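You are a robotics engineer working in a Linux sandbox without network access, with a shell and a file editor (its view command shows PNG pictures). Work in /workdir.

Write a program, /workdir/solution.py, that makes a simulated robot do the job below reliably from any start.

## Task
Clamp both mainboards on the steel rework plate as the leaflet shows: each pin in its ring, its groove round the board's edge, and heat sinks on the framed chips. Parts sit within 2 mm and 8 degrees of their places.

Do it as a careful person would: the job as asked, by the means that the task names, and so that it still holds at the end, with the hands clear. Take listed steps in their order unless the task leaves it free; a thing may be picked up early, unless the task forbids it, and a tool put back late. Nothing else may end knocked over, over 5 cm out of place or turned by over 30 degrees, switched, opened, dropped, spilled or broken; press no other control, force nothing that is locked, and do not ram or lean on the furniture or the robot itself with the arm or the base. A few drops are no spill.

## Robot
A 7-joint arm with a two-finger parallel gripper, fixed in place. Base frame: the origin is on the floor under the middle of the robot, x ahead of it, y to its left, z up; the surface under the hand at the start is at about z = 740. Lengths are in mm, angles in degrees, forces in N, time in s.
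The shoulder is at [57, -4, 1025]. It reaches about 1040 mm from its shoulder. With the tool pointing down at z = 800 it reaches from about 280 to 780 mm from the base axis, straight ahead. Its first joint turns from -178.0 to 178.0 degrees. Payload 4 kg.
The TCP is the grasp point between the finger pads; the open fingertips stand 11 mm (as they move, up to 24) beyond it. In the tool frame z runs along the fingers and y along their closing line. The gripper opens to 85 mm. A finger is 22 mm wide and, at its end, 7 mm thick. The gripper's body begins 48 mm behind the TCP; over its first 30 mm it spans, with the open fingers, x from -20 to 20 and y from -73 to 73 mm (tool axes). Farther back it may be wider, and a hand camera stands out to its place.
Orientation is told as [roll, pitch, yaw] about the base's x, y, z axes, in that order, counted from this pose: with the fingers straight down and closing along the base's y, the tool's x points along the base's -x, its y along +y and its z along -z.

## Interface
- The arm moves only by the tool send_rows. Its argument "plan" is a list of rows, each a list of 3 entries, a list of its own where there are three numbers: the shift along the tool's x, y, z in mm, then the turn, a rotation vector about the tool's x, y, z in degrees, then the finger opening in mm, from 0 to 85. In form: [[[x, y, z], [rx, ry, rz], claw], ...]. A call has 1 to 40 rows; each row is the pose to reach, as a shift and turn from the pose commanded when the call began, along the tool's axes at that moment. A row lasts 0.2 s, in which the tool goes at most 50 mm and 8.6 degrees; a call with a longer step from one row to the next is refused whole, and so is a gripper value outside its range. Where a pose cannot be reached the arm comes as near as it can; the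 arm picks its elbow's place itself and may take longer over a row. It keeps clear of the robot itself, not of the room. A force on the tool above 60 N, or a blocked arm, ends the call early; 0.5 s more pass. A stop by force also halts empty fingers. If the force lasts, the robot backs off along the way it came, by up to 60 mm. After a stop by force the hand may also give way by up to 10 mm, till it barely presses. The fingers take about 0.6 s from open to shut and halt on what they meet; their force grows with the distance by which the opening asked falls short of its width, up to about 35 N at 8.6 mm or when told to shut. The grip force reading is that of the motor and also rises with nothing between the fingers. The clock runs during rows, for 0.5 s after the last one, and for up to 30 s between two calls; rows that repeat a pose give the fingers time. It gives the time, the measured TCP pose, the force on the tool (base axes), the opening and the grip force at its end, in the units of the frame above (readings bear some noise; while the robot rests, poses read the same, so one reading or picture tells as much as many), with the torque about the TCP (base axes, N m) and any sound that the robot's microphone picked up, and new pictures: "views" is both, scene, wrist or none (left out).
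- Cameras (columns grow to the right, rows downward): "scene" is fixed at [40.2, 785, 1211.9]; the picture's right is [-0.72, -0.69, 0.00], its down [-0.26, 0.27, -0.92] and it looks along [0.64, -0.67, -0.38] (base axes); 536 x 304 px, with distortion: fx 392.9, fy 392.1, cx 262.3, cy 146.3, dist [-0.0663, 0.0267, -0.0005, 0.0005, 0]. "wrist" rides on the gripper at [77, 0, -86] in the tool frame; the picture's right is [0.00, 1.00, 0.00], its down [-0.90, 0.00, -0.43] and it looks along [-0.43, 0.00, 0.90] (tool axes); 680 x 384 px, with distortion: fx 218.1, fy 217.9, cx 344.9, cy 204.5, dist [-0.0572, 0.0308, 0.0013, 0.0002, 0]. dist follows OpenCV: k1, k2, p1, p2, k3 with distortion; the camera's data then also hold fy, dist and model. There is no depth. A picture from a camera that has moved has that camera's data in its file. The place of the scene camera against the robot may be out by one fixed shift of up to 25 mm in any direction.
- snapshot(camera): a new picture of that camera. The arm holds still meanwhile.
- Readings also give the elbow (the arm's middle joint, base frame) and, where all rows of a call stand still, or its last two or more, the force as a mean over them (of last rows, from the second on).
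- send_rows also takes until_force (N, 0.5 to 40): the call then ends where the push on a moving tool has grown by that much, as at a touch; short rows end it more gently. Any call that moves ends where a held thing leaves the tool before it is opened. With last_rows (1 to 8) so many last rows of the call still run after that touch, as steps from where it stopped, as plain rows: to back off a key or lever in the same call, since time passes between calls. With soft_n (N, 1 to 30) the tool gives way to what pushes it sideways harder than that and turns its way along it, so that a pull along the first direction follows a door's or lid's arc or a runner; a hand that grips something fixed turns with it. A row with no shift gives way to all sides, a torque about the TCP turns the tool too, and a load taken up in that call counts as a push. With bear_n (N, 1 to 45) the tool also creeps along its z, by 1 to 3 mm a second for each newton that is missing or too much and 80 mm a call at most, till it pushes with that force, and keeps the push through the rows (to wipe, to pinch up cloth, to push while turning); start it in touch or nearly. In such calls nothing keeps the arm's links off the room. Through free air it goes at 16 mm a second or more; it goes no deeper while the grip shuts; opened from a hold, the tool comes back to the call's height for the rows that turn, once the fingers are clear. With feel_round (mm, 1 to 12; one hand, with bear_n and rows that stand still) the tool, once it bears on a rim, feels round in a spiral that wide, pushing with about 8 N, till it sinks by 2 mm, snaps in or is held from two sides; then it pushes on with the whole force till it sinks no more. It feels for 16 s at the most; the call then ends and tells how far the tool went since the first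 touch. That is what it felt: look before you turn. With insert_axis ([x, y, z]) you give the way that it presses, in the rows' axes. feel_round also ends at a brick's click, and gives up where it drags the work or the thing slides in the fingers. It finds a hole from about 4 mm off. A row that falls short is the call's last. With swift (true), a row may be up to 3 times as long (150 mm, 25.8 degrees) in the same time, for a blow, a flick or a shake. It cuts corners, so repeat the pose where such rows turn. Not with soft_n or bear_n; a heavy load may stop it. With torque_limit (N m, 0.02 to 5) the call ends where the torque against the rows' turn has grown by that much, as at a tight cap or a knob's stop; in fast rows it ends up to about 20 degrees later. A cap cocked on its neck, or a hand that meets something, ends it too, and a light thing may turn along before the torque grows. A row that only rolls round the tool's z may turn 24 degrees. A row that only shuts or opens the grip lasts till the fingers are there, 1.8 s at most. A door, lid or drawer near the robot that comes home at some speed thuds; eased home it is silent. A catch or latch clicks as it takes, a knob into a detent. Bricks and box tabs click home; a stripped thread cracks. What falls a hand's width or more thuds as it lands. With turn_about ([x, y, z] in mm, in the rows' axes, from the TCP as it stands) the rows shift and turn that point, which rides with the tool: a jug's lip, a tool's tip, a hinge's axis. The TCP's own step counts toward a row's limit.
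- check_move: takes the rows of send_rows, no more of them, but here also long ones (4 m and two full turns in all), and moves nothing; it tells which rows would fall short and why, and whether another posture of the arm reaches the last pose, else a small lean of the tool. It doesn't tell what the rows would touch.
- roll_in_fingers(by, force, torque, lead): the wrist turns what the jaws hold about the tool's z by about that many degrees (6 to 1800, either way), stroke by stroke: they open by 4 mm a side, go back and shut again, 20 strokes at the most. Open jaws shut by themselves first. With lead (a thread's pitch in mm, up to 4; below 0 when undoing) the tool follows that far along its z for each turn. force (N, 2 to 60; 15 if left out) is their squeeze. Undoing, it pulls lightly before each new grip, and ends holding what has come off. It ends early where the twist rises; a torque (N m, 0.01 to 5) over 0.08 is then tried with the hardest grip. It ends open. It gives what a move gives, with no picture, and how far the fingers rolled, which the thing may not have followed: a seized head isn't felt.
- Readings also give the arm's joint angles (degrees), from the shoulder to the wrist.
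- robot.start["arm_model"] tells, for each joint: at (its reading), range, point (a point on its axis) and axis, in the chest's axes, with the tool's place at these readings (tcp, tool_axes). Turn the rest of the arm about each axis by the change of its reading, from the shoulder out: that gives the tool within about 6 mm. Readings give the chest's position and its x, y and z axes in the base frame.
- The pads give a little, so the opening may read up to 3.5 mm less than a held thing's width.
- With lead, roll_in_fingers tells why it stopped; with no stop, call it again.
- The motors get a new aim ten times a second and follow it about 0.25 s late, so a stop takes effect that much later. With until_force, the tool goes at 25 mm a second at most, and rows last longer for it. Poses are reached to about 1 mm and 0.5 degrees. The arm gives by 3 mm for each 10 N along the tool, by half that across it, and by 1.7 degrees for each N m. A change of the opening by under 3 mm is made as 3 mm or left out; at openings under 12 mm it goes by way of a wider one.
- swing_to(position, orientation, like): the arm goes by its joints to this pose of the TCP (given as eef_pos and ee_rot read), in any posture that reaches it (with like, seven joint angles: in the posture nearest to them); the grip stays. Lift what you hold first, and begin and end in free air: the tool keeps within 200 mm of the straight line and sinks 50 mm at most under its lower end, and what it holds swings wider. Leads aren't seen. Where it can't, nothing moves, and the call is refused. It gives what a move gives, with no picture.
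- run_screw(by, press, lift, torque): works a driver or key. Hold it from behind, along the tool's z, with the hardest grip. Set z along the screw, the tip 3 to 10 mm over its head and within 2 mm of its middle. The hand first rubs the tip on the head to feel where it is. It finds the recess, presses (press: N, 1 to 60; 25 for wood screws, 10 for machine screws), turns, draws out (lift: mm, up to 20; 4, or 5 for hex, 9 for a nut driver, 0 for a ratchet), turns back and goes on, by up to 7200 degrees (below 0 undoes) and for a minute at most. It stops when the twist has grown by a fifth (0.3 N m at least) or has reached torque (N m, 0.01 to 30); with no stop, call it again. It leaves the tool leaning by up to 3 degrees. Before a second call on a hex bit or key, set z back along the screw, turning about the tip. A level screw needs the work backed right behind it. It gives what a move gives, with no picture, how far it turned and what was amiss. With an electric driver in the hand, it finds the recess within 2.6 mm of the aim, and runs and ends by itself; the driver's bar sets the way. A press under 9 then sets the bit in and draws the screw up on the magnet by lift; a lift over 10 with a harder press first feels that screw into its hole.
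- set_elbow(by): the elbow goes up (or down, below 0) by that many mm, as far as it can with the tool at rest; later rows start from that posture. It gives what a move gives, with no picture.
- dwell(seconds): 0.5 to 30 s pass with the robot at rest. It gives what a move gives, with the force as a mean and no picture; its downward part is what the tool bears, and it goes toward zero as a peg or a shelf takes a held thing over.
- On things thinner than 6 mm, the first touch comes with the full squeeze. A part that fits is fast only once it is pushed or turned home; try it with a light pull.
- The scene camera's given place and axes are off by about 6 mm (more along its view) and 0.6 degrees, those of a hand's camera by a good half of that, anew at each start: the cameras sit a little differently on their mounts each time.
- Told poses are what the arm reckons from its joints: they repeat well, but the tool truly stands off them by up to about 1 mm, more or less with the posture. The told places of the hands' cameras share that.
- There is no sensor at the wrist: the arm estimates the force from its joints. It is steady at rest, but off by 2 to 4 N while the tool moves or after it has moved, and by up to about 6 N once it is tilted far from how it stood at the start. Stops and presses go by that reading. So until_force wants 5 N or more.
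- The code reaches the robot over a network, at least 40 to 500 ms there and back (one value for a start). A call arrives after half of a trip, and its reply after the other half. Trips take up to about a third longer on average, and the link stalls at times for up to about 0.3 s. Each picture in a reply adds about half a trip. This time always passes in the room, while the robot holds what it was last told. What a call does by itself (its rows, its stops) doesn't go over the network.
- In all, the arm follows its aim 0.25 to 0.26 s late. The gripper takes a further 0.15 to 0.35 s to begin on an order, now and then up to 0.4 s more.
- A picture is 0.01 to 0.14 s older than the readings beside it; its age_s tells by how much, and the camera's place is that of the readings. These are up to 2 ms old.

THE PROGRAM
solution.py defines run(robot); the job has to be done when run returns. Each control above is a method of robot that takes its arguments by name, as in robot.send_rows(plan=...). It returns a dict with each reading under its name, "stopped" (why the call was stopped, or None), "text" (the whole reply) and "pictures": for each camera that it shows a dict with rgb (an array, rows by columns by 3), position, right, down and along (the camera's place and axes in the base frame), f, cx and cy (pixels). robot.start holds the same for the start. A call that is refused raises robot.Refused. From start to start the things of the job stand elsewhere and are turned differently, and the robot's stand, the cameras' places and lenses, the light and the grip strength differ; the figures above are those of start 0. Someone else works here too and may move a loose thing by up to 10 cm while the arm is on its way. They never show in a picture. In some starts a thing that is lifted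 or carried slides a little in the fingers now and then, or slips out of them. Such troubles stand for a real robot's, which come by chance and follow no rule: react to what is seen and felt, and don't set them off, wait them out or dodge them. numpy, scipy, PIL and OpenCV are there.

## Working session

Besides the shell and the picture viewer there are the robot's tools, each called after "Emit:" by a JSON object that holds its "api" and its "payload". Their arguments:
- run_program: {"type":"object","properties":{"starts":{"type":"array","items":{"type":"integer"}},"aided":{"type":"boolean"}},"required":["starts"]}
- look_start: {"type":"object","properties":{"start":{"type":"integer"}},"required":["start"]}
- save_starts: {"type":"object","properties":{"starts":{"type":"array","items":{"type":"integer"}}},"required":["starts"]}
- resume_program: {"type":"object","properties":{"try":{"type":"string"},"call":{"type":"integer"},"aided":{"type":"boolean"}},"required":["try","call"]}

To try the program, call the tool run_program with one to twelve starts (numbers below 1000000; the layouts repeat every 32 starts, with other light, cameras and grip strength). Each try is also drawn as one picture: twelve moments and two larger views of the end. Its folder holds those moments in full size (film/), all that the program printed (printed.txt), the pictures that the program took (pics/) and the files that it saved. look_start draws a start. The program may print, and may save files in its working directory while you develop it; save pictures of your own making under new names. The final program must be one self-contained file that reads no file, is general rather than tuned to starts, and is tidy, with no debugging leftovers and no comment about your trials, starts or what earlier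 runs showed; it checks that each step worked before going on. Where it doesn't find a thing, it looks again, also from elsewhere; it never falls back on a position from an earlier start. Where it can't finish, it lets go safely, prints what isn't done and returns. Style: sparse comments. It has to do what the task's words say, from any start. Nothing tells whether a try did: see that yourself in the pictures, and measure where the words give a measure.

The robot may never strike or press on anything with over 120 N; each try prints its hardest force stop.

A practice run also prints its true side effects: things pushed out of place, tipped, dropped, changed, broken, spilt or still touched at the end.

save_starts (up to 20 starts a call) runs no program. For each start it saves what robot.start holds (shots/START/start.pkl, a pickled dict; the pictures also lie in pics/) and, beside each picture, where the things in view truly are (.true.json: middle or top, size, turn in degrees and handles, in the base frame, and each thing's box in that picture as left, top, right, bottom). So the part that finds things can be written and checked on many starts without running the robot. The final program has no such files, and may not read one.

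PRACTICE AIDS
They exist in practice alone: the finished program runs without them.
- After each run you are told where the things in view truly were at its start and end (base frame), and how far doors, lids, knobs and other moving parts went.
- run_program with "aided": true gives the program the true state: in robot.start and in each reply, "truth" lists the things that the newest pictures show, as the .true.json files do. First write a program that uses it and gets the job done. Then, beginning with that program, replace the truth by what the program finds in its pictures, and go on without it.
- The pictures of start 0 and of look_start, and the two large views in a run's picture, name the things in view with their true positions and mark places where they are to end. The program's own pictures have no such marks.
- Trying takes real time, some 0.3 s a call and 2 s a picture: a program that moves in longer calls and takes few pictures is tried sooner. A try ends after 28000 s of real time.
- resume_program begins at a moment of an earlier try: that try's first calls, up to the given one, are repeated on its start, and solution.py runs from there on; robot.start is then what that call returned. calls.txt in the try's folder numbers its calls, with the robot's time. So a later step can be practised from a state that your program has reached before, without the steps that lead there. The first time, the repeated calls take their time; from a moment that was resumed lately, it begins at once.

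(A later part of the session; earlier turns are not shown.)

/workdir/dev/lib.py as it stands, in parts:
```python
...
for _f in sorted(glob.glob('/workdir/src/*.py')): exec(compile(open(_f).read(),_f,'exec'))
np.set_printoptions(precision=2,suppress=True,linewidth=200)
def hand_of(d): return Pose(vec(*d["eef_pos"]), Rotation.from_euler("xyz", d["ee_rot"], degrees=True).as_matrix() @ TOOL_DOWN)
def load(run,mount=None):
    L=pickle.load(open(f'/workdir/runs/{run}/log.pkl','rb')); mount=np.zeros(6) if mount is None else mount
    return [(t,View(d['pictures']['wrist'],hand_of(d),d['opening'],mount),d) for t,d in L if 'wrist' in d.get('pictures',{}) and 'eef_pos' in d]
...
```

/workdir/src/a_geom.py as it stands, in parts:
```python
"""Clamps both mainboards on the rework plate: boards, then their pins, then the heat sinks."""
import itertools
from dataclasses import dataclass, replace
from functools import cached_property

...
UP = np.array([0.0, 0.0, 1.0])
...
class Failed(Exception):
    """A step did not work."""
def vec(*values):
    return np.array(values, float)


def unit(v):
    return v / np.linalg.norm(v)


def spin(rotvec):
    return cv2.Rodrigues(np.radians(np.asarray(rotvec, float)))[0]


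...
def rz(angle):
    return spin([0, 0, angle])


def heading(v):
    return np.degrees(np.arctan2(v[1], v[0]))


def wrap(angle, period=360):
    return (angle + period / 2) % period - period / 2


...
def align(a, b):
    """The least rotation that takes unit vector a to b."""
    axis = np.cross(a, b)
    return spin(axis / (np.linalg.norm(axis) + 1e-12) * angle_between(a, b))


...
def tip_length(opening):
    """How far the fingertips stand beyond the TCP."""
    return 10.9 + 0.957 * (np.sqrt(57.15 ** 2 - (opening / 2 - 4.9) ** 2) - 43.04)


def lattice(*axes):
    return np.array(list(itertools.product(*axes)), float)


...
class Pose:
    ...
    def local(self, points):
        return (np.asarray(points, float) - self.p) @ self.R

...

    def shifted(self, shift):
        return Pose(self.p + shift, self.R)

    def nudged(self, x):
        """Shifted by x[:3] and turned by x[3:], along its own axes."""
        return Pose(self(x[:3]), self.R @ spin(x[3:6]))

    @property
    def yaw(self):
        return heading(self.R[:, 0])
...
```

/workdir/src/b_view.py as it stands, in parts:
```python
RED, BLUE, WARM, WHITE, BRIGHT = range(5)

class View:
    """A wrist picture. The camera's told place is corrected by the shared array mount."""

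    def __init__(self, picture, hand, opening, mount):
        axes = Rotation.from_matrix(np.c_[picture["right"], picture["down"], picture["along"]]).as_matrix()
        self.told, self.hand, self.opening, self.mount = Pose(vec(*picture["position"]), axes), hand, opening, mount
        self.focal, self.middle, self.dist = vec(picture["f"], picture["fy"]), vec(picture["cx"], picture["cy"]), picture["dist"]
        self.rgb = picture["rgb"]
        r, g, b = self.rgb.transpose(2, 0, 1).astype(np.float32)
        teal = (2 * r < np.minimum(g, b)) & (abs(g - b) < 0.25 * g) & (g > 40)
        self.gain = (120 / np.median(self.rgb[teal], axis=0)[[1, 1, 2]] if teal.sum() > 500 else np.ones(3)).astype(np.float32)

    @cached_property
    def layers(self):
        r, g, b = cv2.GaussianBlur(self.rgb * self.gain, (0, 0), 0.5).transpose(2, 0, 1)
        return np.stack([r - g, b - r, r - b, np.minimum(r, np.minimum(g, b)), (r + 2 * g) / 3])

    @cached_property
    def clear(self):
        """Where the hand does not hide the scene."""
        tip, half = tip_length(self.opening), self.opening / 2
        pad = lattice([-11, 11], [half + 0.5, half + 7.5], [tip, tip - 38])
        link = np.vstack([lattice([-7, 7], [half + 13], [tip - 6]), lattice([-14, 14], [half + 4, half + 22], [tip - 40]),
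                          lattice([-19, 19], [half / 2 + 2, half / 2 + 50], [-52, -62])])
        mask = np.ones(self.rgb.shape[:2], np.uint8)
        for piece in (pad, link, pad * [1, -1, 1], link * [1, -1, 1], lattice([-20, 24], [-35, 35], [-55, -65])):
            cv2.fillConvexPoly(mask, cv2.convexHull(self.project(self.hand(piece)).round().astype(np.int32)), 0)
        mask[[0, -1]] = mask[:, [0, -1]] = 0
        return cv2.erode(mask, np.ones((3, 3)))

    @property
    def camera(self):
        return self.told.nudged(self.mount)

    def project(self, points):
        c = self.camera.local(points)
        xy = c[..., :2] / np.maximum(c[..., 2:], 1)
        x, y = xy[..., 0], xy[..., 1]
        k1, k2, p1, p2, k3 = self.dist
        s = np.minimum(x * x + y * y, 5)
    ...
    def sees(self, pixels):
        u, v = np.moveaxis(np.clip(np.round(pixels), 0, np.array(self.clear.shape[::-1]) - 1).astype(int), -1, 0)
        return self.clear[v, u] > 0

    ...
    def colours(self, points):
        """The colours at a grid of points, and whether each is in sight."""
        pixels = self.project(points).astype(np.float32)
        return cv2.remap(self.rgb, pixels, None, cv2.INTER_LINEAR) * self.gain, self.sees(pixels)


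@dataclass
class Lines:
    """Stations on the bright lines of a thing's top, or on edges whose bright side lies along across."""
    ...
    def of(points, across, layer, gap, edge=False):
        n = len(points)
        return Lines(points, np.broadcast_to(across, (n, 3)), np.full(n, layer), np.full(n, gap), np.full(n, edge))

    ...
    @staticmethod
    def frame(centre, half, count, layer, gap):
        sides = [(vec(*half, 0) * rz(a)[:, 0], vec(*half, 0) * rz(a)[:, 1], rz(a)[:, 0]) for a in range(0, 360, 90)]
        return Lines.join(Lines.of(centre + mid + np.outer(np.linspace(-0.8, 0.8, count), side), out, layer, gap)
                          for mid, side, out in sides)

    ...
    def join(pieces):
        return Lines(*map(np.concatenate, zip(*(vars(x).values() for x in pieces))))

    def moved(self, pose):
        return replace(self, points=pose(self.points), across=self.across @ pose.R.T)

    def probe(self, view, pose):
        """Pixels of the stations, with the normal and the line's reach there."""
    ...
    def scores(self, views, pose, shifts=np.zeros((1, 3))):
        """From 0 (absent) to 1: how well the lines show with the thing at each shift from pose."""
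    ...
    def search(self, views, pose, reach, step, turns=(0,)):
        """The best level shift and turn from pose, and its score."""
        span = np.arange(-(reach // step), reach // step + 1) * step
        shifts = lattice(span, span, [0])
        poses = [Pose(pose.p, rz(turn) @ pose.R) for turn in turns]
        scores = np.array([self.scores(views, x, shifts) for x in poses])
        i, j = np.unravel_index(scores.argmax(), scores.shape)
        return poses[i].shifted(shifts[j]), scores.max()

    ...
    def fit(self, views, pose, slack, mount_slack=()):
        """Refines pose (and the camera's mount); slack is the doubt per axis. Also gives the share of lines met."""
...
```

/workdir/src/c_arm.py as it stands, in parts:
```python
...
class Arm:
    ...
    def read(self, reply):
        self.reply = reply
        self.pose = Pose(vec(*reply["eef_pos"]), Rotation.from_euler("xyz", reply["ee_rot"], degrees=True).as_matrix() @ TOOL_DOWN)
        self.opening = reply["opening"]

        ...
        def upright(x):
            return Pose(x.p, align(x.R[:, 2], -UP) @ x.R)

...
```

```bash
cd /workdir && python - <<'E'
s=open('src/a_geom.py').read()
s=s.replace("    return np.array(list(itertools.product(*axes)), float)","    return np.stack(np.meshgrid(*axes, indexing=\"ij\"), -1).reshape(-1, len(axes)).astype(float)")
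s=s.replace("from functools import cached_property","from functools import cache, cached_property")
s=s.replace('''@dataclass
class Pose:''','''def disc(radius):
    return cv2.getStructuringElement(cv2.MORPH_ELLIPSE, (2 * radius + 1,) * 2)


def opened(mask, radius):
    return cv2.morphologyEx(mask.astype(np.uint8), cv2.MORPH_OPEN, disc(radius))


def closed(mask, radius):
    return cv2.morphologyEx(mask.astype(np.uint8), cv2.MORPH_CLOSE, disc(radius))


def teal(rgb):
    r, g, b = np.moveaxis(rgb, -1, 0).astype(np.float32)
    return (2 * r < np.minimum(g, b)) & (abs(g - b) < 0.25 * g) & (g > 40)


@dataclass
class Pose:''')
s=s.replace('''    def shifted(self, shift):
        return Pose(self.p + shift, self.R)
''','''    def shifted(self, shift):
        return Pose(self.p + shift, self.R)

    def turned(self, R):
        return Pose(self.p, self.R @ R)

    def at_height(self, z):
        return Pose(vec(*self.p[:2], z), self.R)
''')
s=s.replace('''def heading(v):''','''def turn_between(A, B):
    return np.degrees(np.arccos(np.clip(((A * B).sum() - 1) / 2, -1, 1)))


def heading(v):''')
s=s.replace('''def spin(rotvec):
    return cv2.Rodrigues(np.radians(np.asarray(rotvec, float)))[0]''','''def spin(turn):
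    return cv2.Rodrigues(np.radians(np.asarray(turn, float)))[0]''')
open('src/a_geom.py','w').write(s)

s=open('src/b_view.py').read()
a=s.index("        r, g, b = self.rgb.transpose"); b=s.index("    @cached_property\n    def layers")
s=s[:a]+'''        mat = self.rgb[teal(self.rgb)]
        self.gain = (120 / np.median(mat, axis=0)[[1, 1, 2]] if len(mat) > 500 else np.ones(3)).astype(np.float32)
        r, g, b = cv2.GaussianBlur(self.rgb * self.gain, (0, 0), 0.5).transpose(2, 0, 1)
        self.layers = np.stack([r - g, b - r, r - b, np.minimum(r, np.minimum(g, b)), (r + 2 * g) / 3])
        self.clear = np.pad(np.ones(np.subtract(r.shape, 6), np.uint8), 3)
        self.hide(hand(piece) for piece in hand_pieces(opening))

    def hide(self, solids):
        mask = np.ones_like(self.clear)
        for points in solids:
            if self.camera.local(points)[:, 2].min() > 5:
                cv2.fillConvexPoly(mask, cv2.convexHull(self.project(points).round().astype(np.int32)), 0)
        self.clear = self.clear & cv2.erode(mask, disc(1))

    def without(self, things):
        """The same picture, with what these things cover left out."""
        other = copy.copy(self)
        other.hide(thing.pose(thing.kind.hull(0.3)) for thing in things)
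        return other

'''+s[s.index("    @property\n    def camera"):]
s=s.replace("self.told, self.hand, self.opening, self.mount = Pose(vec(*picture[\"position\"]), axes), hand, opening, mount","self.told, self.hand, self.mount = Pose(vec(*picture[\"position\"]), axes), hand, mount")
s=s.replace('''class View:''','''def hand_pieces(opening):
    """Convex pieces of the hand that stand in the wrist camera's view, in the tool frame."""
    tip, half = tip_length(opening), opening / 2
    pad = lattice([-11, 11], [half + 0.5, half + 7.5], [tip, tip - 38])
    link = np.vstack([lattice([-7, 7], [half + 13], [tip - 6]), lattice([-14, 14], [half + 4, half + 22], [tip - 40]),
                      lattice([-19, 19], [half / 2 + 2, half / 2 + 50], [-52, -62])])
    return pad, link, pad * [1, -1, 1], link * [1, -1, 1], lattice([-20, 24], [-35, 35], [-55, -65])


class View:''')
s=s.replace('''        scores = np.array([self.scores(views, x, shifts) for x in poses])
        i, j = np.unravel_index(scores.argmax(), scores.shape)
        return poses[i].shifted(shifts[j]), scores.max()''','''        scores = np.array([self.scores(views, x, shifts) for x in poses])
        i, j = np.unravel_index((scores - 0.04 * np.linalg.norm(shifts, axis=1) / reach).argmax(), scores.shape)
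        return poses[i].shifted(shifts[j]), scores[i, j]''')
s=s.replace('''    def frame(centre, half, count, layer, gap):
        sides = [(vec(*half, 0) * rz(a)[:, 0], vec(*half, 0) * rz(a)[:, 1], rz(a)[:, 0]) for a in range(0, 360, 90)]
        return Lines.join(Lines.of(centre + mid + np.outer(np.linspace(-0.8, 0.8, count), side), out, layer, gap)
                          for mid, side, out in sides)''','''    def frame(centre, half, count, layer, gap, edge=False):
        sides = [np.c_[np.ones(count), np.linspace(-0.8, 0.8, count), np.zeros(count)] @ rz(a).T for a in range(0, 360, 90)]
        return Lines.join(Lines.of(centre + side * vec(*half, 0), -side.mean(0), layer, gap, edge) for side in sides)''')
s=s.replace('''    def moved(self, pose):
        return replace(self, points=pose(self.points), across=self.across @ pose.R.T)

''','')
open('src/b_view.py','w').write(s)
s=open('src/a_geom.py').read()
s=s.replace("import itertools\nfrom dataclasses import dataclass, replace","import copy\nimport itertools\nfrom dataclasses import dataclass")
open('src/a_geom.py','w').write(s)
E
cat > src/b_w_things.py <<'E'


BEVEL = 1.6
FIN_PITCH = 7 / 24
SEAT, RIM = 0.5, 1.7  # heights of a chip's top and of its frame over the middle of a board


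@dataclass(eq=False)
class Kind:
    """A sort of thing. Its frame has the origin in its middle and z up; a heat sink's fins run along y."""
    colour: str
    family: str
    size: np.ndarray
    top: Lines

    @property
    def round(self):
        return self.family == "pin"

    @cache
    def hull(self, grown=0.0):
        x, y, z = self.size / 2 + grown
        if self.round:
            return np.array([rz(a) @ [x, 0, h] for a in range(0, 360, 10) for h in (-z, z)])
        return lattice([-x, x], [-y, y], [-z, z])

    def depth(self, R):
        """How far it reaches below its middle in that attitude."""
        return (self.hull() @ R[2]).max()

    def at_rest(self, R):
        """The nearest attitude in which it stays put on a level top."""
        up = R[2]
        if self.round and abs(up[2]) < 0.7:
            face = unit(up * [1, 1, 0])
        else:
            face = np.sign(up) * (np.arange(3) == (2 if self.round else abs(up).argmax()))
        return align(R @ face, UP) @ R


@dataclass(eq=False)
class Thing:
    kind: Kind
    pose: Pose
    sure: bool = False


@dataclass(eq=False)
class Place:
    """Where a thing belongs, in the plate's frame. A pin's x points away from its board."""
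    name: str
    kind: Kind
    pose: Pose
    board: "Place" = None


def sink_kind(width):
    fins, along = width * FIN_PITCH * vec(-1.5, -0.5, 0.5, 1.5), width * np.linspace(-0.35, 0.35, 5)
    lines = [Lines.of(lattice(fins, along, [5.5]), vec(1, 0, 0), BRIGHT, width * FIN_PITCH / 2)]
    for s in (-1, 1):
        lines.append(Lines.of(lattice(np.r_[fins - 0.25, fins + 0.25], [s * width / 2], [5.5]), vec(0, -s, 0), WARM, 0.9, True))
        lines.append(Lines.of(lattice([s * width / 2], along, [5.5]), vec(-s, 0, 0), WARM, 0.9, True))
    return Kind("copper", "sink", vec(width, width, 11), Lines.join(lines))


PINS = {colour: Kind(colour, "pin", vec(15, 15, 16), Lines.ring(8 * UP, 3.65, WHITE, 1.8)) for colour in ("red", "blue", "yellow")}
LARGE, SMALL = sink_kind(16), sink_kind(11)


def leaflet_steps():
    """The places, step by step as on the leaflet."""
    layout = {"customer": ("grey", -56, [(-6, 15), (8, -20)],
                           [("yellow", 0, 15.95), ("blue", 0, -15.95), ("blue", 180, -2), ("red", 90, 6), ("red", 270, 4)]),
              "donor": ("green", 56, [(4, -16), (8, 21)], [("blue", 0, 6), ("blue", 180, 0), ("red", 90, -6), ("red", 270, -5)])}
    boards, pins, sinks = [], [], []
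    for name, (colour, x, chips, rings) in layout.items():
        top = Lines.join([Lines.frame(vec(*chips[0], RIM), (8.85, 8.85), 7, WHITE, 1.2),
                          Lines.frame(vec(*chips[1], RIM), (6.35, 6.35), 5, WHITE, 1.2),
                          Lines.frame(-0.85 * UP, (22.5, 34.5), 8, WARM, 1.2)])
        board = Place(f"{name} board", Kind(colour, "board", vec(46, 70, 3.4), top), Pose(vec(x, 0, 5.7), np.eye(3)))
        boards.append([board])
        pins.append([Place(f"{tint} pin of the {name} board", PINS[tint],
                           Pose(vec(x, 0, 8) + rz(side) @ [39.13 if side % 180 else 27.36, along, 0], rz(side)), board)
                     for tint, side, along in rings])
        sinks.append([Place(f"{size} heat sink of the {name} board", kind, board.pose.shifted([*chip, SEAT + 5.5]), board)
                      for size, kind, chip in zip(("large", "small"), (LARGE, SMALL), chips)])
    return boards + pins + sinks


STEPS = leaflet_steps()
PLACES = [place for step in STEPS for place in step]
BOARDS = [place for place in PLACES if place.kind.family == "board"]
PLATE_SIZE = vec(224, 136, 6)
RINGS = [Lines.ring(place.pose.p * [1, 1, 0], 8.75, {"red": RED, "blue": BLUE, "yellow": WARM}[place.kind.colour], 1.4)
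         for place in PLACES if place.kind.round]
PLATE = Lines.join(RINGS + [Lines.frame(0 * UP, PLATE_SIZE[:2] / 2, 20, RED, 1.2, True)])
ATTITUDES = [rz(a) @ spin(b * axis) for a in range(0, 360, 15) for b in (0, 25, 45, 65, 90) for axis in (vec(1, 0, 0), vec(0.7, 0.7, 0))]
QUARTER_TURNS = Rotation.create_group("O").as_matrix().round()
FIRM = 1e-3


def painted(colour, rgb):
    """Where a picture shows a part of that colour, with its flanks, which mirror the mat."""
    r, g, b = np.moveaxis(rgb, -1, 0)
    if colour == "red":
        return (r > 1.35 * np.maximum(g, b) + 8) & (g < 1.25 * b + 8)
    if colour == "blue":
        return (b > 1.3 * g + 8) & (b > 1.35 * r)
    return (g > 1.13 * b + 3) & ((r > 0.9 * g) | (g < 80) | (b < 0.3 * g))


def tangent_planes(view, colour, point):
    """Planes through the camera that touch the outline of the part nearest to point, as normals and offsets."""
    eye = view.camera.p
    distance, axes = np.linalg.norm(point - eye), align(-UP, unit(point - eye))
    span = np.arange(-27, 27.1, 0.3)
    flat = lattice(span, span, [0]).reshape(len(span), len(span), 3)
    rgb, seen = view.colours(point + flat @ axes.T)
    mask = opened(closed(painted(colour, cv2.GaussianBlur(rgb, (0, 0), 1.2)) & seen, 2), 4)
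    _, labels, stats, middles = cv2.connectedComponentsWithStats(cv2.dilate(mask, disc(9)))
    off = np.linalg.norm(middles * 0.3 - 27, axis=1) + 100 * (stats[:, cv2.CC_STAT_AREA] < 1500)
    if off[1:].min(initial=100) > 15:
        return None
    region = labels == 1 + off[1:].argmin()
    if seen[region].mean() < 0.93:
        return None
    ways = np.array([rz(a)[:, 0] for a in range(0, 360, 12)])
    reach = (flat[region & (mask > 0)] @ ways.T).max(0)
    normals = (ways + np.outer(reach / distance, UP)) @ axes.T
    normals /= np.linalg.norm(normals, axis=1, keepdims=True)
    return normals, normals @ eye


def fit_solid(kind, planes, attitudes, floor=None):
    """The pose in which the solid touches all the planes, and the miss. On a floor it may only turn about the upright."""
    normals, offsets = map(np.concatenate, zip(*planes))
    inverse = np.linalg.pinv(normals)

    def room(R):
        return offsets - BEVEL - (normals @ R @ kind.hull(-BEVEL).T).max(1)

    def polish(R):
        def misses(x):
            rest = 0.002 * x[4:] if floor is None else [8 * (x[2] - floor - kind.depth(R)), 10 * x[4], 10 * x[5]]
            return np.r_[room(spin(x[4:]) @ R) - normals @ x[:3] - x[3], 3 * x[3], rest]

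        start = np.r_[inverse @ room(R), np.zeros(4)]
        if floor is not None:
            start[2] = floor + kind.depth(R)
        found = least_squares(misses, start, loss="soft_l1", f_scale=0.4, x_scale=[1, 1, 1, 1, 8, 8, 8], max_nfev=25)
        return Pose(found.x[:3], spin(found.x[4:]) @ R), abs(found.fun).mean()

    likely = sorted(attitudes, key=lambda R: (room(R) - normals @ (inverse @ room(R))).std())[:3]
    return min(map(polish, likely), key=lambda x: x[1])


def facing(view, pose, normal):
    return unit(view.camera.p - pose.p) @ pose.R @ normal


def fin_evidence(kind, views, pose):
    """Positive where the faces that should show fins in that pose do."""
    width, total = kind.size[0], 0
    phase = np.linspace(-1.4375, 1.4375, 24)
    x = phase * width * FIN_PITCH
    patches = [(UP, lattice(x, s * width * np.linspace(0.15, 0.38, 5), [5.5])) for s in (-1, 1)]
    patches += [(vec(0, s, 0), lattice(x, [s * width / 2], np.linspace(1.2, 4.2, 5))) for s in (-1, 1)]
    for view, (normal, points) in itertools.product(views, patches):
        profile = view.colours(pose(points).reshape(len(x), -1, 3))[0][..., 1].mean(1)
        ripple = profile - np.polyval(np.polyfit(x, profile, 2), x)
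        swing = 2 * abs(ripple @ np.exp(2j * np.pi * phase)) / (profile + 10).sum()
        square_on = facing(view, pose, normal)
        total += np.clip(4 * (square_on - 0.45), 0, 1) * np.clip(12 * (1.01 - square_on), 0.3, 1) * (min(swing, 0.2) - 0.05)
    return 4 * total


def head_evidence(kind, views, pose):
    """Positive where the pin's white ring and its groove lie as in that pose."""
    total = 0
    rim = np.array([rz(a) @ [7, 0, 0] for a in range(0, 360, 10)])
    for view in views:
        end_on = facing(view, pose, UP)
        if end_on > 0.45:
            total += kind.top.fit([view], pose, [1, 1, FIRM, FIRM, FIRM, FIRM])[1] - 0.4
        if abs(end_on) < 0.6:
            side = rim[facing(view, pose, rim.T) > -1]
            head, groove = (np.ptp(view.colours(pose([side + z * UP]))[0], axis=-1).mean() for z in (3.5, -3.5))
            total += (head - groove) / (head + groove + 10)
    return total


def recognise(colour, views, point, floors):
    """The small part near point, and by how much its top is told from its other faces. None if no part fits."""
    outlines = [(view, tangent_planes(view, colour, point)) for view in views]
    views, planes = [v for v, x in outlines if x], [x for _, x in outlines if x]
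    if len(views) < 2:
        return None, 0
    kinds = [LARGE, SMALL] if colour == "copper" else [PINS[colour]]
    kind, pose, miss = min(((kind, *fit_solid(kind, planes, ATTITUDES)) for kind in kinds), key=lambda x: x[2])
    if miss > 0.8:
        return None, 0
    R = kind.at_rest(pose.R)
    foot = pose.p[2] - kind.depth(R)
    floor = min(floors(pose.p), key=lambda z: abs(z + 1 - foot))
    level, level_miss = fit_solid(kind, planes, [R], floor if abs(floor + 1 - foot) < 3.5 else foot)
    if level_miss < 1.3 * miss + 0.1 or turn_between(R, pose.R) < 11:
        pose = level.turned(level.R.T @ kind.at_rest(level.R))
    evidence = head_evidence if kind.round else fin_evidence
    turns = [np.eye(3), spin([180, 0, 0])] if kind.round else [Q for Q in QUARTER_TURNS if np.allclose(abs(Q) @ kind.size, kind.size)]
    ranked = sorted(((evidence(kind, views, pose.turned(Q)), pose.R @ Q) for Q in turns), key=lambda x: -x[0])
    score, R = ranked[0]
    rival = next(s for s, other in ranked if other[:, 2] @ R[:, 2] < 0.5 or abs(other[:, 1] @ R[:, 1]) < 0.5)
    if kind.round and abs(R[2, 2]) < 0.99:
        R = R @ rz(heading(R[2]))
    note("   recognise", colour, kind.size[0], pose.p, "up", R[:, 2], "miss %.2f/%.2f margin %.2f views %d" % (miss, level_miss, score - rival, len(views)))  # dev
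    return Thing(kind, Pose(pose.p, R), True), score - rival
E
cat > src/b_x_site.py <<'E'


class Chart:
    """The table top at height z as seen from above, blended from several views."""
    CELL = 1.5

    def __init__(self, views, z):
        xs, ys = np.arange(250, 960, self.CELL), np.arange(-750, 750, self.CELL)
        self.points = lattice(xs, ys, [z]).reshape(len(xs), len(ys), 3)
        total, weights = 0, 1e-12
        for view in views:
            rgb, seen = view.colours(self.points)
            sight = view.camera.p - self.points
            weight = (seen * (sight[..., 2] / np.linalg.norm(sight, axis=2)) ** 12)[..., None]
            total, weights = total + rgb * weight, weights + weight
        self.rgb = (total / weights).astype(np.float32)

    def blobs(self, mask, least, most=np.inf):
        """Masks of the patches with an area in that range, the largest first."""
        _, labels, stats, _ = cv2.connectedComponentsWithStats(mask)
        areas = stats[1:, cv2.CC_STAT_AREA] * self.CELL ** 2
        return [labels == i + 1 for i in np.argsort(-areas) if least < areas[i] < most]

    def rectangle(self, blob):
        """Pose and size of the rectangle round a patch, with its x along the longer side."""
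        middle, size, angle = cv2.minAreaRect(self.points[blob][:, :2].astype(np.float32))
        return Pose(vec(*middle, self.points[0, 0, 2]), rz(angle + 90 * (size[0] < size[1]))), vec(max(size), min(size))


@dataclass
class Box:
    pose: Pose
    half: np.ndarray
    round: bool = False

    def gap(self, points):
        q = abs(self.pose.local(points))
        if self.round:
            q[..., 0], q[..., 1] = np.hypot(q[..., 0], q[..., 1]), 0
        q -= self.half
        return np.linalg.norm(np.maximum(q, 0), axis=-1) + np.minimum(q.max(-1), 0)

    def covers(self, points, grown=0.0):
        return (abs(self.pose.local(points)[..., :2]) < self.half[:2] + grown).all(-1)


class Site:
    """What is known of the work place. Placed things are kept in the plate's frame."""

    def __init__(self):
        self.level = 752.0  # top of the plate, until it is felt
        self.mat = self.leaflet = self.plate = None
        self.loose, self.placed, self.stands = [], {}, []

    @property
    def table(self):
        return self.level - 12

    @property
    def travel_level(self):
        return self.level + 26

    def things(self):
        return self.loose + [Thing(place.kind, self.plate @ pose, True) for place, pose in self.placed.items()]

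    def tops(self):
        """The mat, the plate with its pads, and the boards' stands."""
        pads = [Box(self.plate.shifted(self.plate.R @ board.pose.p * [1, 1, 0]), vec(14, 24, 4)) for board in BOARDS]
        return [self.mat, Box(self.plate.shifted(-3 * UP), PLATE_SIZE / 2), *pads, *self.stands]

    def floors(self, point):
        """The heights on which a thing near that point may rest."""
        boards = [Box(t.pose.shifted(-UP), t.kind.size / 2) for t in self.things() if t.kind.family == "board"]
        near = vec(*point[:2], self.level) + lattice([-3, 3], [-3, 3], [0])
        heights = [np.where(box.covers(near), box.pose.p[2] + box.half[2], self.table) for box in self.tops() + boards]
        return set(np.max(heights, axis=0))

    def obstacles(self, but=None):
        boxes = [self.leaflet]
        for thing in self.things():
            if thing is not but:
                rough = vec(42, 42, 6) if thing.kind.family == "board" else vec(12, 12, 9)
                boxes.append(Box(thing.pose, thing.kind.size / 2, thing.kind.round) if thing.sure else Box(thing.pose, rough, True))
        return boxes

    def find_mat(self, views):
        chart = Chart(views, self.level - 6)
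        blobs = chart.blobs(closed(opened(teal(chart.rgb), 1), 3), 30000)
        if not blobs:
            raise Failed("the mat is not in sight")
        pose, size = chart.rectangle(blobs[0])
        self.mat = Box(Pose(pose.p - 3 * UP, rz(wrap(pose.yaw + 90, 180))), vec(*size[::-1], 6) / 2)
        self.find_leaflet(views)

    def find_leaflet(self, views):
        """The leaflet's foot is a long bright step behind the mat. Where it doesn't show, all behind the mat is kept clear."""
        depth, along = self.mat.half[0] + np.arange(8, 80), np.arange(-450, 450, 3.0)
        best, foot, half = 0, self.mat.pose.nudged([depth[0], 0, -3, 0, 0, 0]), 450
        for angle in np.arange(-4, 4.1, 0.25):
            frame = self.mat.pose.turned(rz(angle)).at_height(self.table)
            shots = [view.colours(frame(lattice(depth, along, [0])).reshape(len(depth), -1, 3)) for view in views[-4:]]
            grey = sum(rgb.min(-1) * seen for rgb, seen in shots) / (sum(seen for _, seen in shots) + 1e-6) + 10
            step = np.log(grey[4:] / grey[:-4])
            totals = np.clip(step, -0.1, 0.25).sum(1)
            span = along[cv2.medianBlur(step[totals.argmax(), None].astype(np.float32), 5)[0] > 0.06]
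            if totals.max() > best and len(span) > 80:
                best, (low, high) = totals.max(), np.percentile(span, [2, 98])
                foot, half = frame.nudged([depth[totals.argmax() + 2], (low + high) / 2, 0, 0, 0, 0]), (high - low) / 2 + 14
        self.leaflet = Box(foot.turned(spin([0, 30, 0])).nudged([150, 0, 100, 0, 0, 0]), vec(150, half, 215))
        note("leaflet", self.mat.pose.local(foot.p), foot.yaw, half, "mat", self.mat.pose.p, self.mat.pose.yaw, self.mat.half)  # dev

    def work_area(self, chart):
        return self.mat.covers(chart.points, 170) & (self.leaflet.gap(chart.points * [1, 1, 0] + self.table * UP) > 1)

    def find_plate(self, views):
        chart = Chart(views, self.level)
        rgb = cv2.blur(chart.rgb, (3, 3))
        plain = abs(rgb[..., 0] - rgb[..., 1]) < 0.25 * rgb[..., 1]
        steel = plain & self.mat.covers(chart.points, 60) & self.work_area(chart) & (rgb.max(-1) < 85)
        steel |= ~teal(rgb) & self.mat.covers(chart.points, -8)
        found = []
        for blob in chart.blobs(opened(closed(steel, 2), 30), 18000, 40000):
            pose = chart.rectangle(blob)[0]
            view = max(views, key=lambda v: v.sees(v.project(pose(PLATE.points))).mean() / np.linalg.norm(v.camera.p - pose.p))
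            found += [PLATE.search([view], pose.turned(rz(flip)), 9, 1, np.arange(-4, 4.1)) for flip in (0, 180)]
        note("plate", [(x.p, round(x.yaw, 1), round(s, 2)) for x, s in found])  # dev
        pose, score = max(found, key=lambda x: x[1], default=(None, 0))
        if score < 0.12:
            raise Failed("the plate is not in sight")
        self.plate = pose

    def calibrate(self, views):
        """Finds how the camera sits on its mount, from the plate's rings in views from all round."""
        mount, plate, sightings = views[0].mount, self.plate.at_height(self.level), []
        for view, ring in itertools.product(views, RINGS):
            pose, score = ring.search([view], plate, 11, 0.8)
            if score > 0.45 and view.sees(view.project(pose(ring.points))).all():
                sightings.append((view, ring.points.mean(0), view.project(pose(ring.points.mean(0)))))
        if len(sightings) < 4 * len(views):
            raise Failed("too few rings are in sight")

        def misses(x):
            mount[:] = x[6:]
            errors = [view.project(plate.nudged(x)(point)) - pixel for view, point, pixel in sightings]
            return np.r_[np.ravel(errors), 30 * x[2], 3 * x[3:5], 0.1 * x[6:9], x[9:]]

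        x = least_squares(misses, np.r_[np.zeros(6), mount], loss="soft_l1").x
        mount[:] = x[6:]
        rings = Lines.join(RINGS)
        plate, share = rings.fit(views, plate.nudged(x), [2, 2, FIRM, 0.1, 0.1, 1], [1, 1, 1, 0.1, 0.1, 0.1])
        note("calibrate", len(sightings), mount, plate.p, plate.yaw, plate.tilt, share)  # dev
        if share < 0.6:
            mount[:] = 0
            raise Failed("the views of the plate disagree")
        self.plate = Pose(plate.p, rz(plate.yaw))

    def track_plate(self, views, held=()):
        """Follows small moves of the plate; gives its pose as these views have it."""
        views = [view.without([*self.things(), *held]) for view in views]
        pose, share = PLATE.fit(views, PLATE.search(views, self.plate, 3, 0.6)[0], [1, 1, 0.4, FIRM, FIRM, 0.5])
        note("   plate moved", self.plate.local(pose.p), "%.2f share %.2f" % (wrap(pose.yaw - self.plate.yaw), share))  # dev
        if share < 0.15:
            raise Failed("the plate is not where it was")
        self.plate = pose.at_height(self.level)
        return pose

    def find_loose(self, views):
        chart = Chart(views, self.level + 3)
        area = self.work_area(chart)
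        self.loose = []
        smooth = cv2.blur(chart.rgb, (3, 3))
        missing = [board.kind for board in BOARDS if board not in self.placed]
        green = chart.rgb[..., 1]
        grain = cv2.blur(abs(cv2.GaussianBlur(green, (0, 0), 0.6) - cv2.GaussianBlur(green, (0, 0), 1.5)), (3, 3))
        grain = cv2.medianBlur(np.clip(30 * grain, 0, 255).astype(np.uint8), 21)
        busy = grain > np.median(grain[self.mat.covers(chart.points)]) + 40
        for board in self.things():
            busy &= ~Box(board.pose, board.kind.size / 2).covers(chart.points, 6)
        for blob in chart.blobs(opened(busy & area, 9), 700, 6000):
            _, g, b = smooth[blob].mean(0)
            kind = next((kind for kind in missing if (kind.colour == "green") == (g > 1.12 * b)), None)
            if kind:
                self.loose.append(Thing(kind, Pose(chart.points[blob].mean(0), np.eye(3))))

        hue, saturation, value = np.moveaxis(cv2.cvtColor(smooth / 255, cv2.COLOR_RGB2HSV), -1, 0)
        for place, pose in self.placed.items():
            if place.kind.family != "board":
                area &= np.linalg.norm((chart.points - self.plate(pose.p))[..., :2], axis=-1) > 14
        gaudy = closed(area & (saturation > 0.25) & (value > 0.18) & ((hue < 70) | (hue > 207)), 1)
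        for blob in chart.blobs(opened(gaudy, 2), 50, 900):
            tint = wrap(np.median(wrap(hue[blob], 360)))
            point = chart.points[blob].mean(0)
            if tint < -80:
                kind = PINS["blue"]
            elif tint < 11:
                kind = PINS["red"]
            elif np.median(smooth[blob][:, 2] / smooth[blob][:, 1]) < 0.48 and tint > 38:
                kind = PINS["yellow"]
            else:
                kind = LARGE if blob.sum() * chart.CELL ** 2 > 215 else SMALL
            self.loose.append(Thing(kind, Pose(vec(*point[:2], max(self.floors(point)) + 8), np.eye(3))))
            note("   blob", kind.colour, kind.size[0], point[:2].round(), round(tint), blob.sum() * 2.25, "%.2f" % np.median(smooth[blob][:, 2] / smooth[blob][:, 1]))  # dev
E
sed -i 's/^np.set_printoptions/def note(*a):\n    if VERB: print(*a)\nVERB=True\nnp.set_printoptions/' dev/lib.py
cat > dev/t_site.py <<'E'
exec(open('dev/lib.py').read())
for s in map(int,sys.argv[1:]):
    V=load(f'008_start{s}'); S=Site(); t0=time.time(); print('==',s)
    T={(t['name'],tuple(t['centre'])) for _,_,d in V for t in d['truth']}
    S.find_mat([V[0][1]])
    sv=[v for t,v,d in V if t=='survey']
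    S.find_mat(sv); S.find_plate(sv); S.calibrate([v for t,v,d in V if t=='plate']); S.find_mat(sv); VERB=False; S.find_loose(sv); VERB=True
    for t in S.loose:
        n,p=min(T,key=lambda x:np.linalg.norm(np.array(x[1][:2])-t.pose.p[:2]) + 100*('plate' in x[0]))
        print('  ',t.kind.colour,int(t.kind.size[0]),n[:6],(t.pose.p-p).round(),end=';')
    print(len(S.loose),time.time()-t0)
E
python dev/t_site.py 4 10 20 27 28 29
```

```text
== 4
leaflet [157.12   5.87  -3.  ] 1.2376731634140015 344.06000000000006 mat [577.4   46.07 743.  ] 0.7376731634140016 [147.16 334.03   3.  ]
leaflet [181.34   9.63  -3.  ] -0.07063525915145882 215.59999999999997 mat [583.93  57.02 743.  ] 0.6793647408485413 [149.2  339.27   3.  ]
plate [(array([570.75,  58.25, 752.  ]), np.float64(91.0), np.float64(0.13)), (array([569.75,  57.25, 752.  ]), np.float64(-89.0), np.float64(0.33))]
calibrate 36 [ 0.48 -0.64 -0.82 -0.46  0.36  0.05] [566.62  54.03 752.  ] -89.24888951547878 0.09360882032940991 0.9861111111111112
leaflet [182.41  10.41  -3.  ] 0.18206042051315308 215.59999999999997 mat [582.35  54.21 743.  ] 0.6820604205131531 [149.31 339.46   3.  ]
   green 46 donor  [ 2. -3. -1.];   grey 46 blue c [-25. -21.   1.];   grey 46 custom [ 1. -0. -1.];   grey 46 large  [-102.  -21.    4.];   red 15 red cl [ 1. -1.  1.];   copper 16 large  [1. 1. 3.];   copper 16 large  [ 1. -1.  3.];   yellow 15 yellow [ 0. -2.  0.];   blue 15 blue c [ 1. -1.  0.];   blue 15 blue c [1. 0. 0.];   blue 15 blue c [-1.  0.  0.];   copper 11 small  [ 4. -2.  3.];   red 15 red cl [1. 1. 0.];   blue 15 blue c [1. 0. 0.];   red 15 red cl [1. 0. 0.];   red 15 red cl [0. 0. 0.];   copper 11 small  [1. 0. 3.];   blue 15 large  [-110.   23.    9.];18 3.9247217178344727
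== 10
leaflet [158.23  33.57  -3.  ] 0.5895080566406252 317.84000000000003 mat [589.72  40.17 743.  ] -0.160491943359375 [145.65 337.57   3.  ]
leaflet [170.25  -1.47  -3.  ] -1.0 255.38 mat [595.75  48.   743.  ] 0.0 [149.25 339.     3.  ]
plate [(array([567.78, -18.7 , 752.  ]), np.float64(176.5), np.float64(0.13)), (array([557.78, -17.7 , 752.  ]), np.float64(-3.5), np.float64(0.31))]
calibrate 36 [ 1.72  0.53  1.39 -0.01  0.13  0.21] [556.99 -22.29 752.  ] -4.055644097666163 0.03933761241612731 0.9699074074074074
leaflet [171.25  -1.49  -3.  ] -1.0 255.44 mat [594.25  44.25 743.  ] 0.0 [149.25 338.25   3.  ]
   green 46 donor  [ 1. -2. -1.];   grey 46 custom [-2.  0. -1.];   grey 46 steel  [-36.  20.   2.];   blue 15 blue c [3. 3. 1.];   copper 16 large  [0. 1. 3.];   copper 16 large  [1. 0. 0.];   blue 15 blue c [ 0. -1.  0.];   red 15 red cl [0. 0. 0.];   red 15 red cl [0. 1. 0.];   blue 15 blue c [ 0. -1.  0.];   red 15 red cl [1. 1. 0.];   yellow 15 yellow [ 0. -0.  0.];   blue 15 blue c [1. 0. 0.];   copper 11 small  [4. 2. 3.];   red 15 red cl [1. 1. 0.];   copper 11 small  [ 2. -0.  3.];16 3.90189528465271
== 20
leaflet [159.9    9.11  -3.  ] -0.9151763916015623 358.64 mat [588.65  73.78 743.  ] -0.4151763916015625 [149.81 345.39   3.  ]
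leaflet [174.25   0.76  -3.  ] 0.25 215.59999999999997 mat [594.25  63.   743.  ] 0.0 [149.25 340.5    3.  ]
plate [(array([581.25,  66.  , 752.  ]), np.float64(93.0), np.float64(0.16)), (array([578.25,  65.  , 752.  ]), np.float64(-90.0), np.float64(0.49))]
calibrate 36 [-0.76  0.99  3.84 -0.17 -0.19 -0.08] [575.61  65.35 752.  ] -89.95274514452458 0.06224846600917661 0.9849537037037037
leaflet [173.25  -0.    -3.  ] 0.0 215.59999999999997 mat [591.25  66.   743.  ] 0.0 [149.25 339.     3.  ]
   green 46 donor  [ 1. -1. -1.];   grey 46 custom [ 1. -0. -1.];   grey 46 blue c [ -7. -33.   1.];   grey 46 blue c [129.  -1.   1.];   grey 46 small  [28.  7.  4.];   green 46 large  [9. 2. 4.];   grey 46 red cl [8. 2. 1.];   red 15 red cl [4. 2. 0.];   blue 15 blue c [1. 4. 0.];   copper 16 large  [1. 1. 3.];   red 15 red cl [ 2.  1. 10.];   copper 16 large  [ 1.  1. 13.];   blue 15 blue c [ 1. -1.  1.];   copper 16 small  [ 1. -4.  3.];   blue 15 blue c [ 1. -0. 10.];   red 15 red cl [1. 1. 0.];   red 15 red cl [1. 2. 0.];   blue 15 blue c [ 1. -0.  0.];   yellow 15 yellow [ 0. -0.  0.];   copper 11 small  [2. 0. 3.];20 3.923454523086548
== 27
leaflet [162.72   8.21  -3.  ] 0.25 176.71999999999997 mat [597.25 293.25 743.  ] 0.0 [150.75 158.25   3.  ]
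leaflet [172.98 -16.5   -3.  ] 0.13641828298568726 222.8 mat [591.17 120.41 743.  ] 0.13641828298568726 [149.98 341.26   3.  ]
plate [(array([578.25, 117.  , 752.  ]), np.float64(87.0), np.float64(0.14)), (array([575.25, 118.  , 752.  ]), np.float64(-90.0), np.float64(0.41))]
calibrate 36 [ 3.26 -0.58  3.14  0.22  0.46 -0.54] [575.8 115.3 752. ] -89.12185325728962 0.05494795810093487 0.9582850521436849
leaflet [175.97 -15.7   -3.  ] 0.7500000000000001 212.72000000000003 mat [591.25 115.5  743.  ] 0.0 [150.75 339.     3.  ]
   green 46 donor  [-0. -2. -1.];   grey 46 small  [-23.   8.   4.];   grey 46 custom [-1. -0. -1.];   grey 46 custom [81.  2. -1.];   blue 15 blue c [ 2. -1. 16.];   blue 15 blue c [ 4. -1.  0.];   copper 16 large  [1. 1. 3.];   copper 16 large  [-0. -2. -1.];   red 15 red cl [-0.  2.  0.];   blue 15 small  [81. 41.  9.];   red 15 red cl [-0.  1.  0.];   blue 15 blue c [ 3. -1.  0.];   blue 15 blue c [ 3. -0.  0.];   red 15 red cl [-0.  1.  0.];   red 15 red cl [ 1. -0.  0.];   copper 11 small  [6. 2. 3.];   yellow 15 yellow [ 2. -1.  0.];   copper 11 small  [ 1. -0. 13.];   blue 15 large  [   8. -104.    9.];   blue 15 small  [102. -20.   9.];20 3.469647169113159
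== 28
leaflet [160.88  47.11  -3.  ] 3.838024288415909 302.36 mat [591.59 102.95 743.  ] 0.3380242884159088 [148.46 337.03   3.  ]
leaflet [170.98  19.53  -3.  ] -0.8704014420509338 218.48 mat [595.02 101.96 743.  ] 0.629598557949066 [149.41 339.09   3.  ]
plate [(array([579.89, 101.25, 752.  ]), np.float64(89.9), np.float64(0.12)), (array([579.89, 102.25, 752.  ]), np.float64(-89.1), np.float64(0.41))]
calibrate 36 [-2.79 -0.03 -1.24 -0.33  0.06  0.26] [578.05 102.76 752.  ] -89.96151639755304 0.016283975256526535 0.9050925925925926
leaflet [171.4   18.77  -3.  ] -1.2474183440208435 218.48 mat [593.54 104.05 743.  ] 0.5025816559791565 [149.75 339.72   3.  ]
   green 46 donor  [ 1. -1. -1.];   grey 46 custom [-3.  2. -1.];   grey 46 red cl [-83.  37.   1.];   green 46 large  [ 2. -3.  5.];   copper 16 large  [-1.  2.  3.];   copper 16 large  [ 3.  2. 14.];   red 15 red cl [0. 3. 0.];   red 15 red cl [-1.  3.  0.];   red 15 red cl [-1.  2.  0.];   blue 15 blue c [-1.  1.  0.];   blue 15 blue c [-0.  1.  0.];   copper 11 small  [3. 5. 3.];   red 15 red cl [0. 0. 0.];   blue 15 blue c [0. 2. 0.];   blue 15 blue c [-1. -0.  0.];   blue 15 red cl [-121.   31.    6.];   yellow 15 yellow [-2.  0.  0.];   blue 15 large  [-112.  -15.    9.];   blue 15 red cl [-109.   25.   10.];   copper 11 small  [0. 1. 3.];   blue 15 red cl [-90.  36.   6.];   blue 15 red cl [-105.  -30.    6.];   blue 15 large  [-125.  -12.    9.];23 3.9405274391174316
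== 29
leaflet [157.23   2.19  -3.  ] 0.42309853434562683 194.0 mat [586.84 160.64 743.  ] 0.1730985343456268 [147.24 336.3    3.  ]
leaflet [173.42  18.76  -3.  ] 0.25 242.12 mat [592. 168. 743.] 0.0 [148.5 337.5   3. ]
plate [(array([579.25, 168.  , 752.  ]), np.float64(94.0), np.float64(0.14)), (array([576.25, 167.  , 752.  ]), np.float64(-90.0), np.float64(0.34))]
calibrate 33 [ 2.76  0.56 -2.03 -0.33  0.06  0.01] [574.79 164.44 752.  ] -89.89045277490112 0.13337947240807282 0.96875
leaflet [174.16  20.26  -3.  ] 0.25 243.5 mat [589.75 165.   743.  ] 0.0 [149.25 339.     3.  ]
   green 46 donor  [ 1. -3. -1.];   grey 46 custom [-3.  1. -1.];   grey 46 teal w [ 2. 39.  8.];   copper 16 yellow [1. 3. 0.];   copper 16 large  [ 0. -0.  3.];   copper 16 large  [ 0. -1. -1.];   red 15 red cl [1. 0. 0.];   blue 15 blue c [2. 2. 1.];   red 15 red cl [-0.  1.  0.];   copper 16 small  [ 2. -3.  3.];   red 15 red cl [0. 1. 0.];   red 15 red cl [-1.  1.  0.];   blue 15 blue c [1. 1. 0.];   blue 15 blue c [-0. -1.  0.];   blue 15 blue c [-1.  1.  0.];   copper 11 small  [-1. -0.  3.];   copper 11 teal w [ 6. 23. 17.];   copper 11 teal w [-7. 28. 17.];18 3.539594888687134
```

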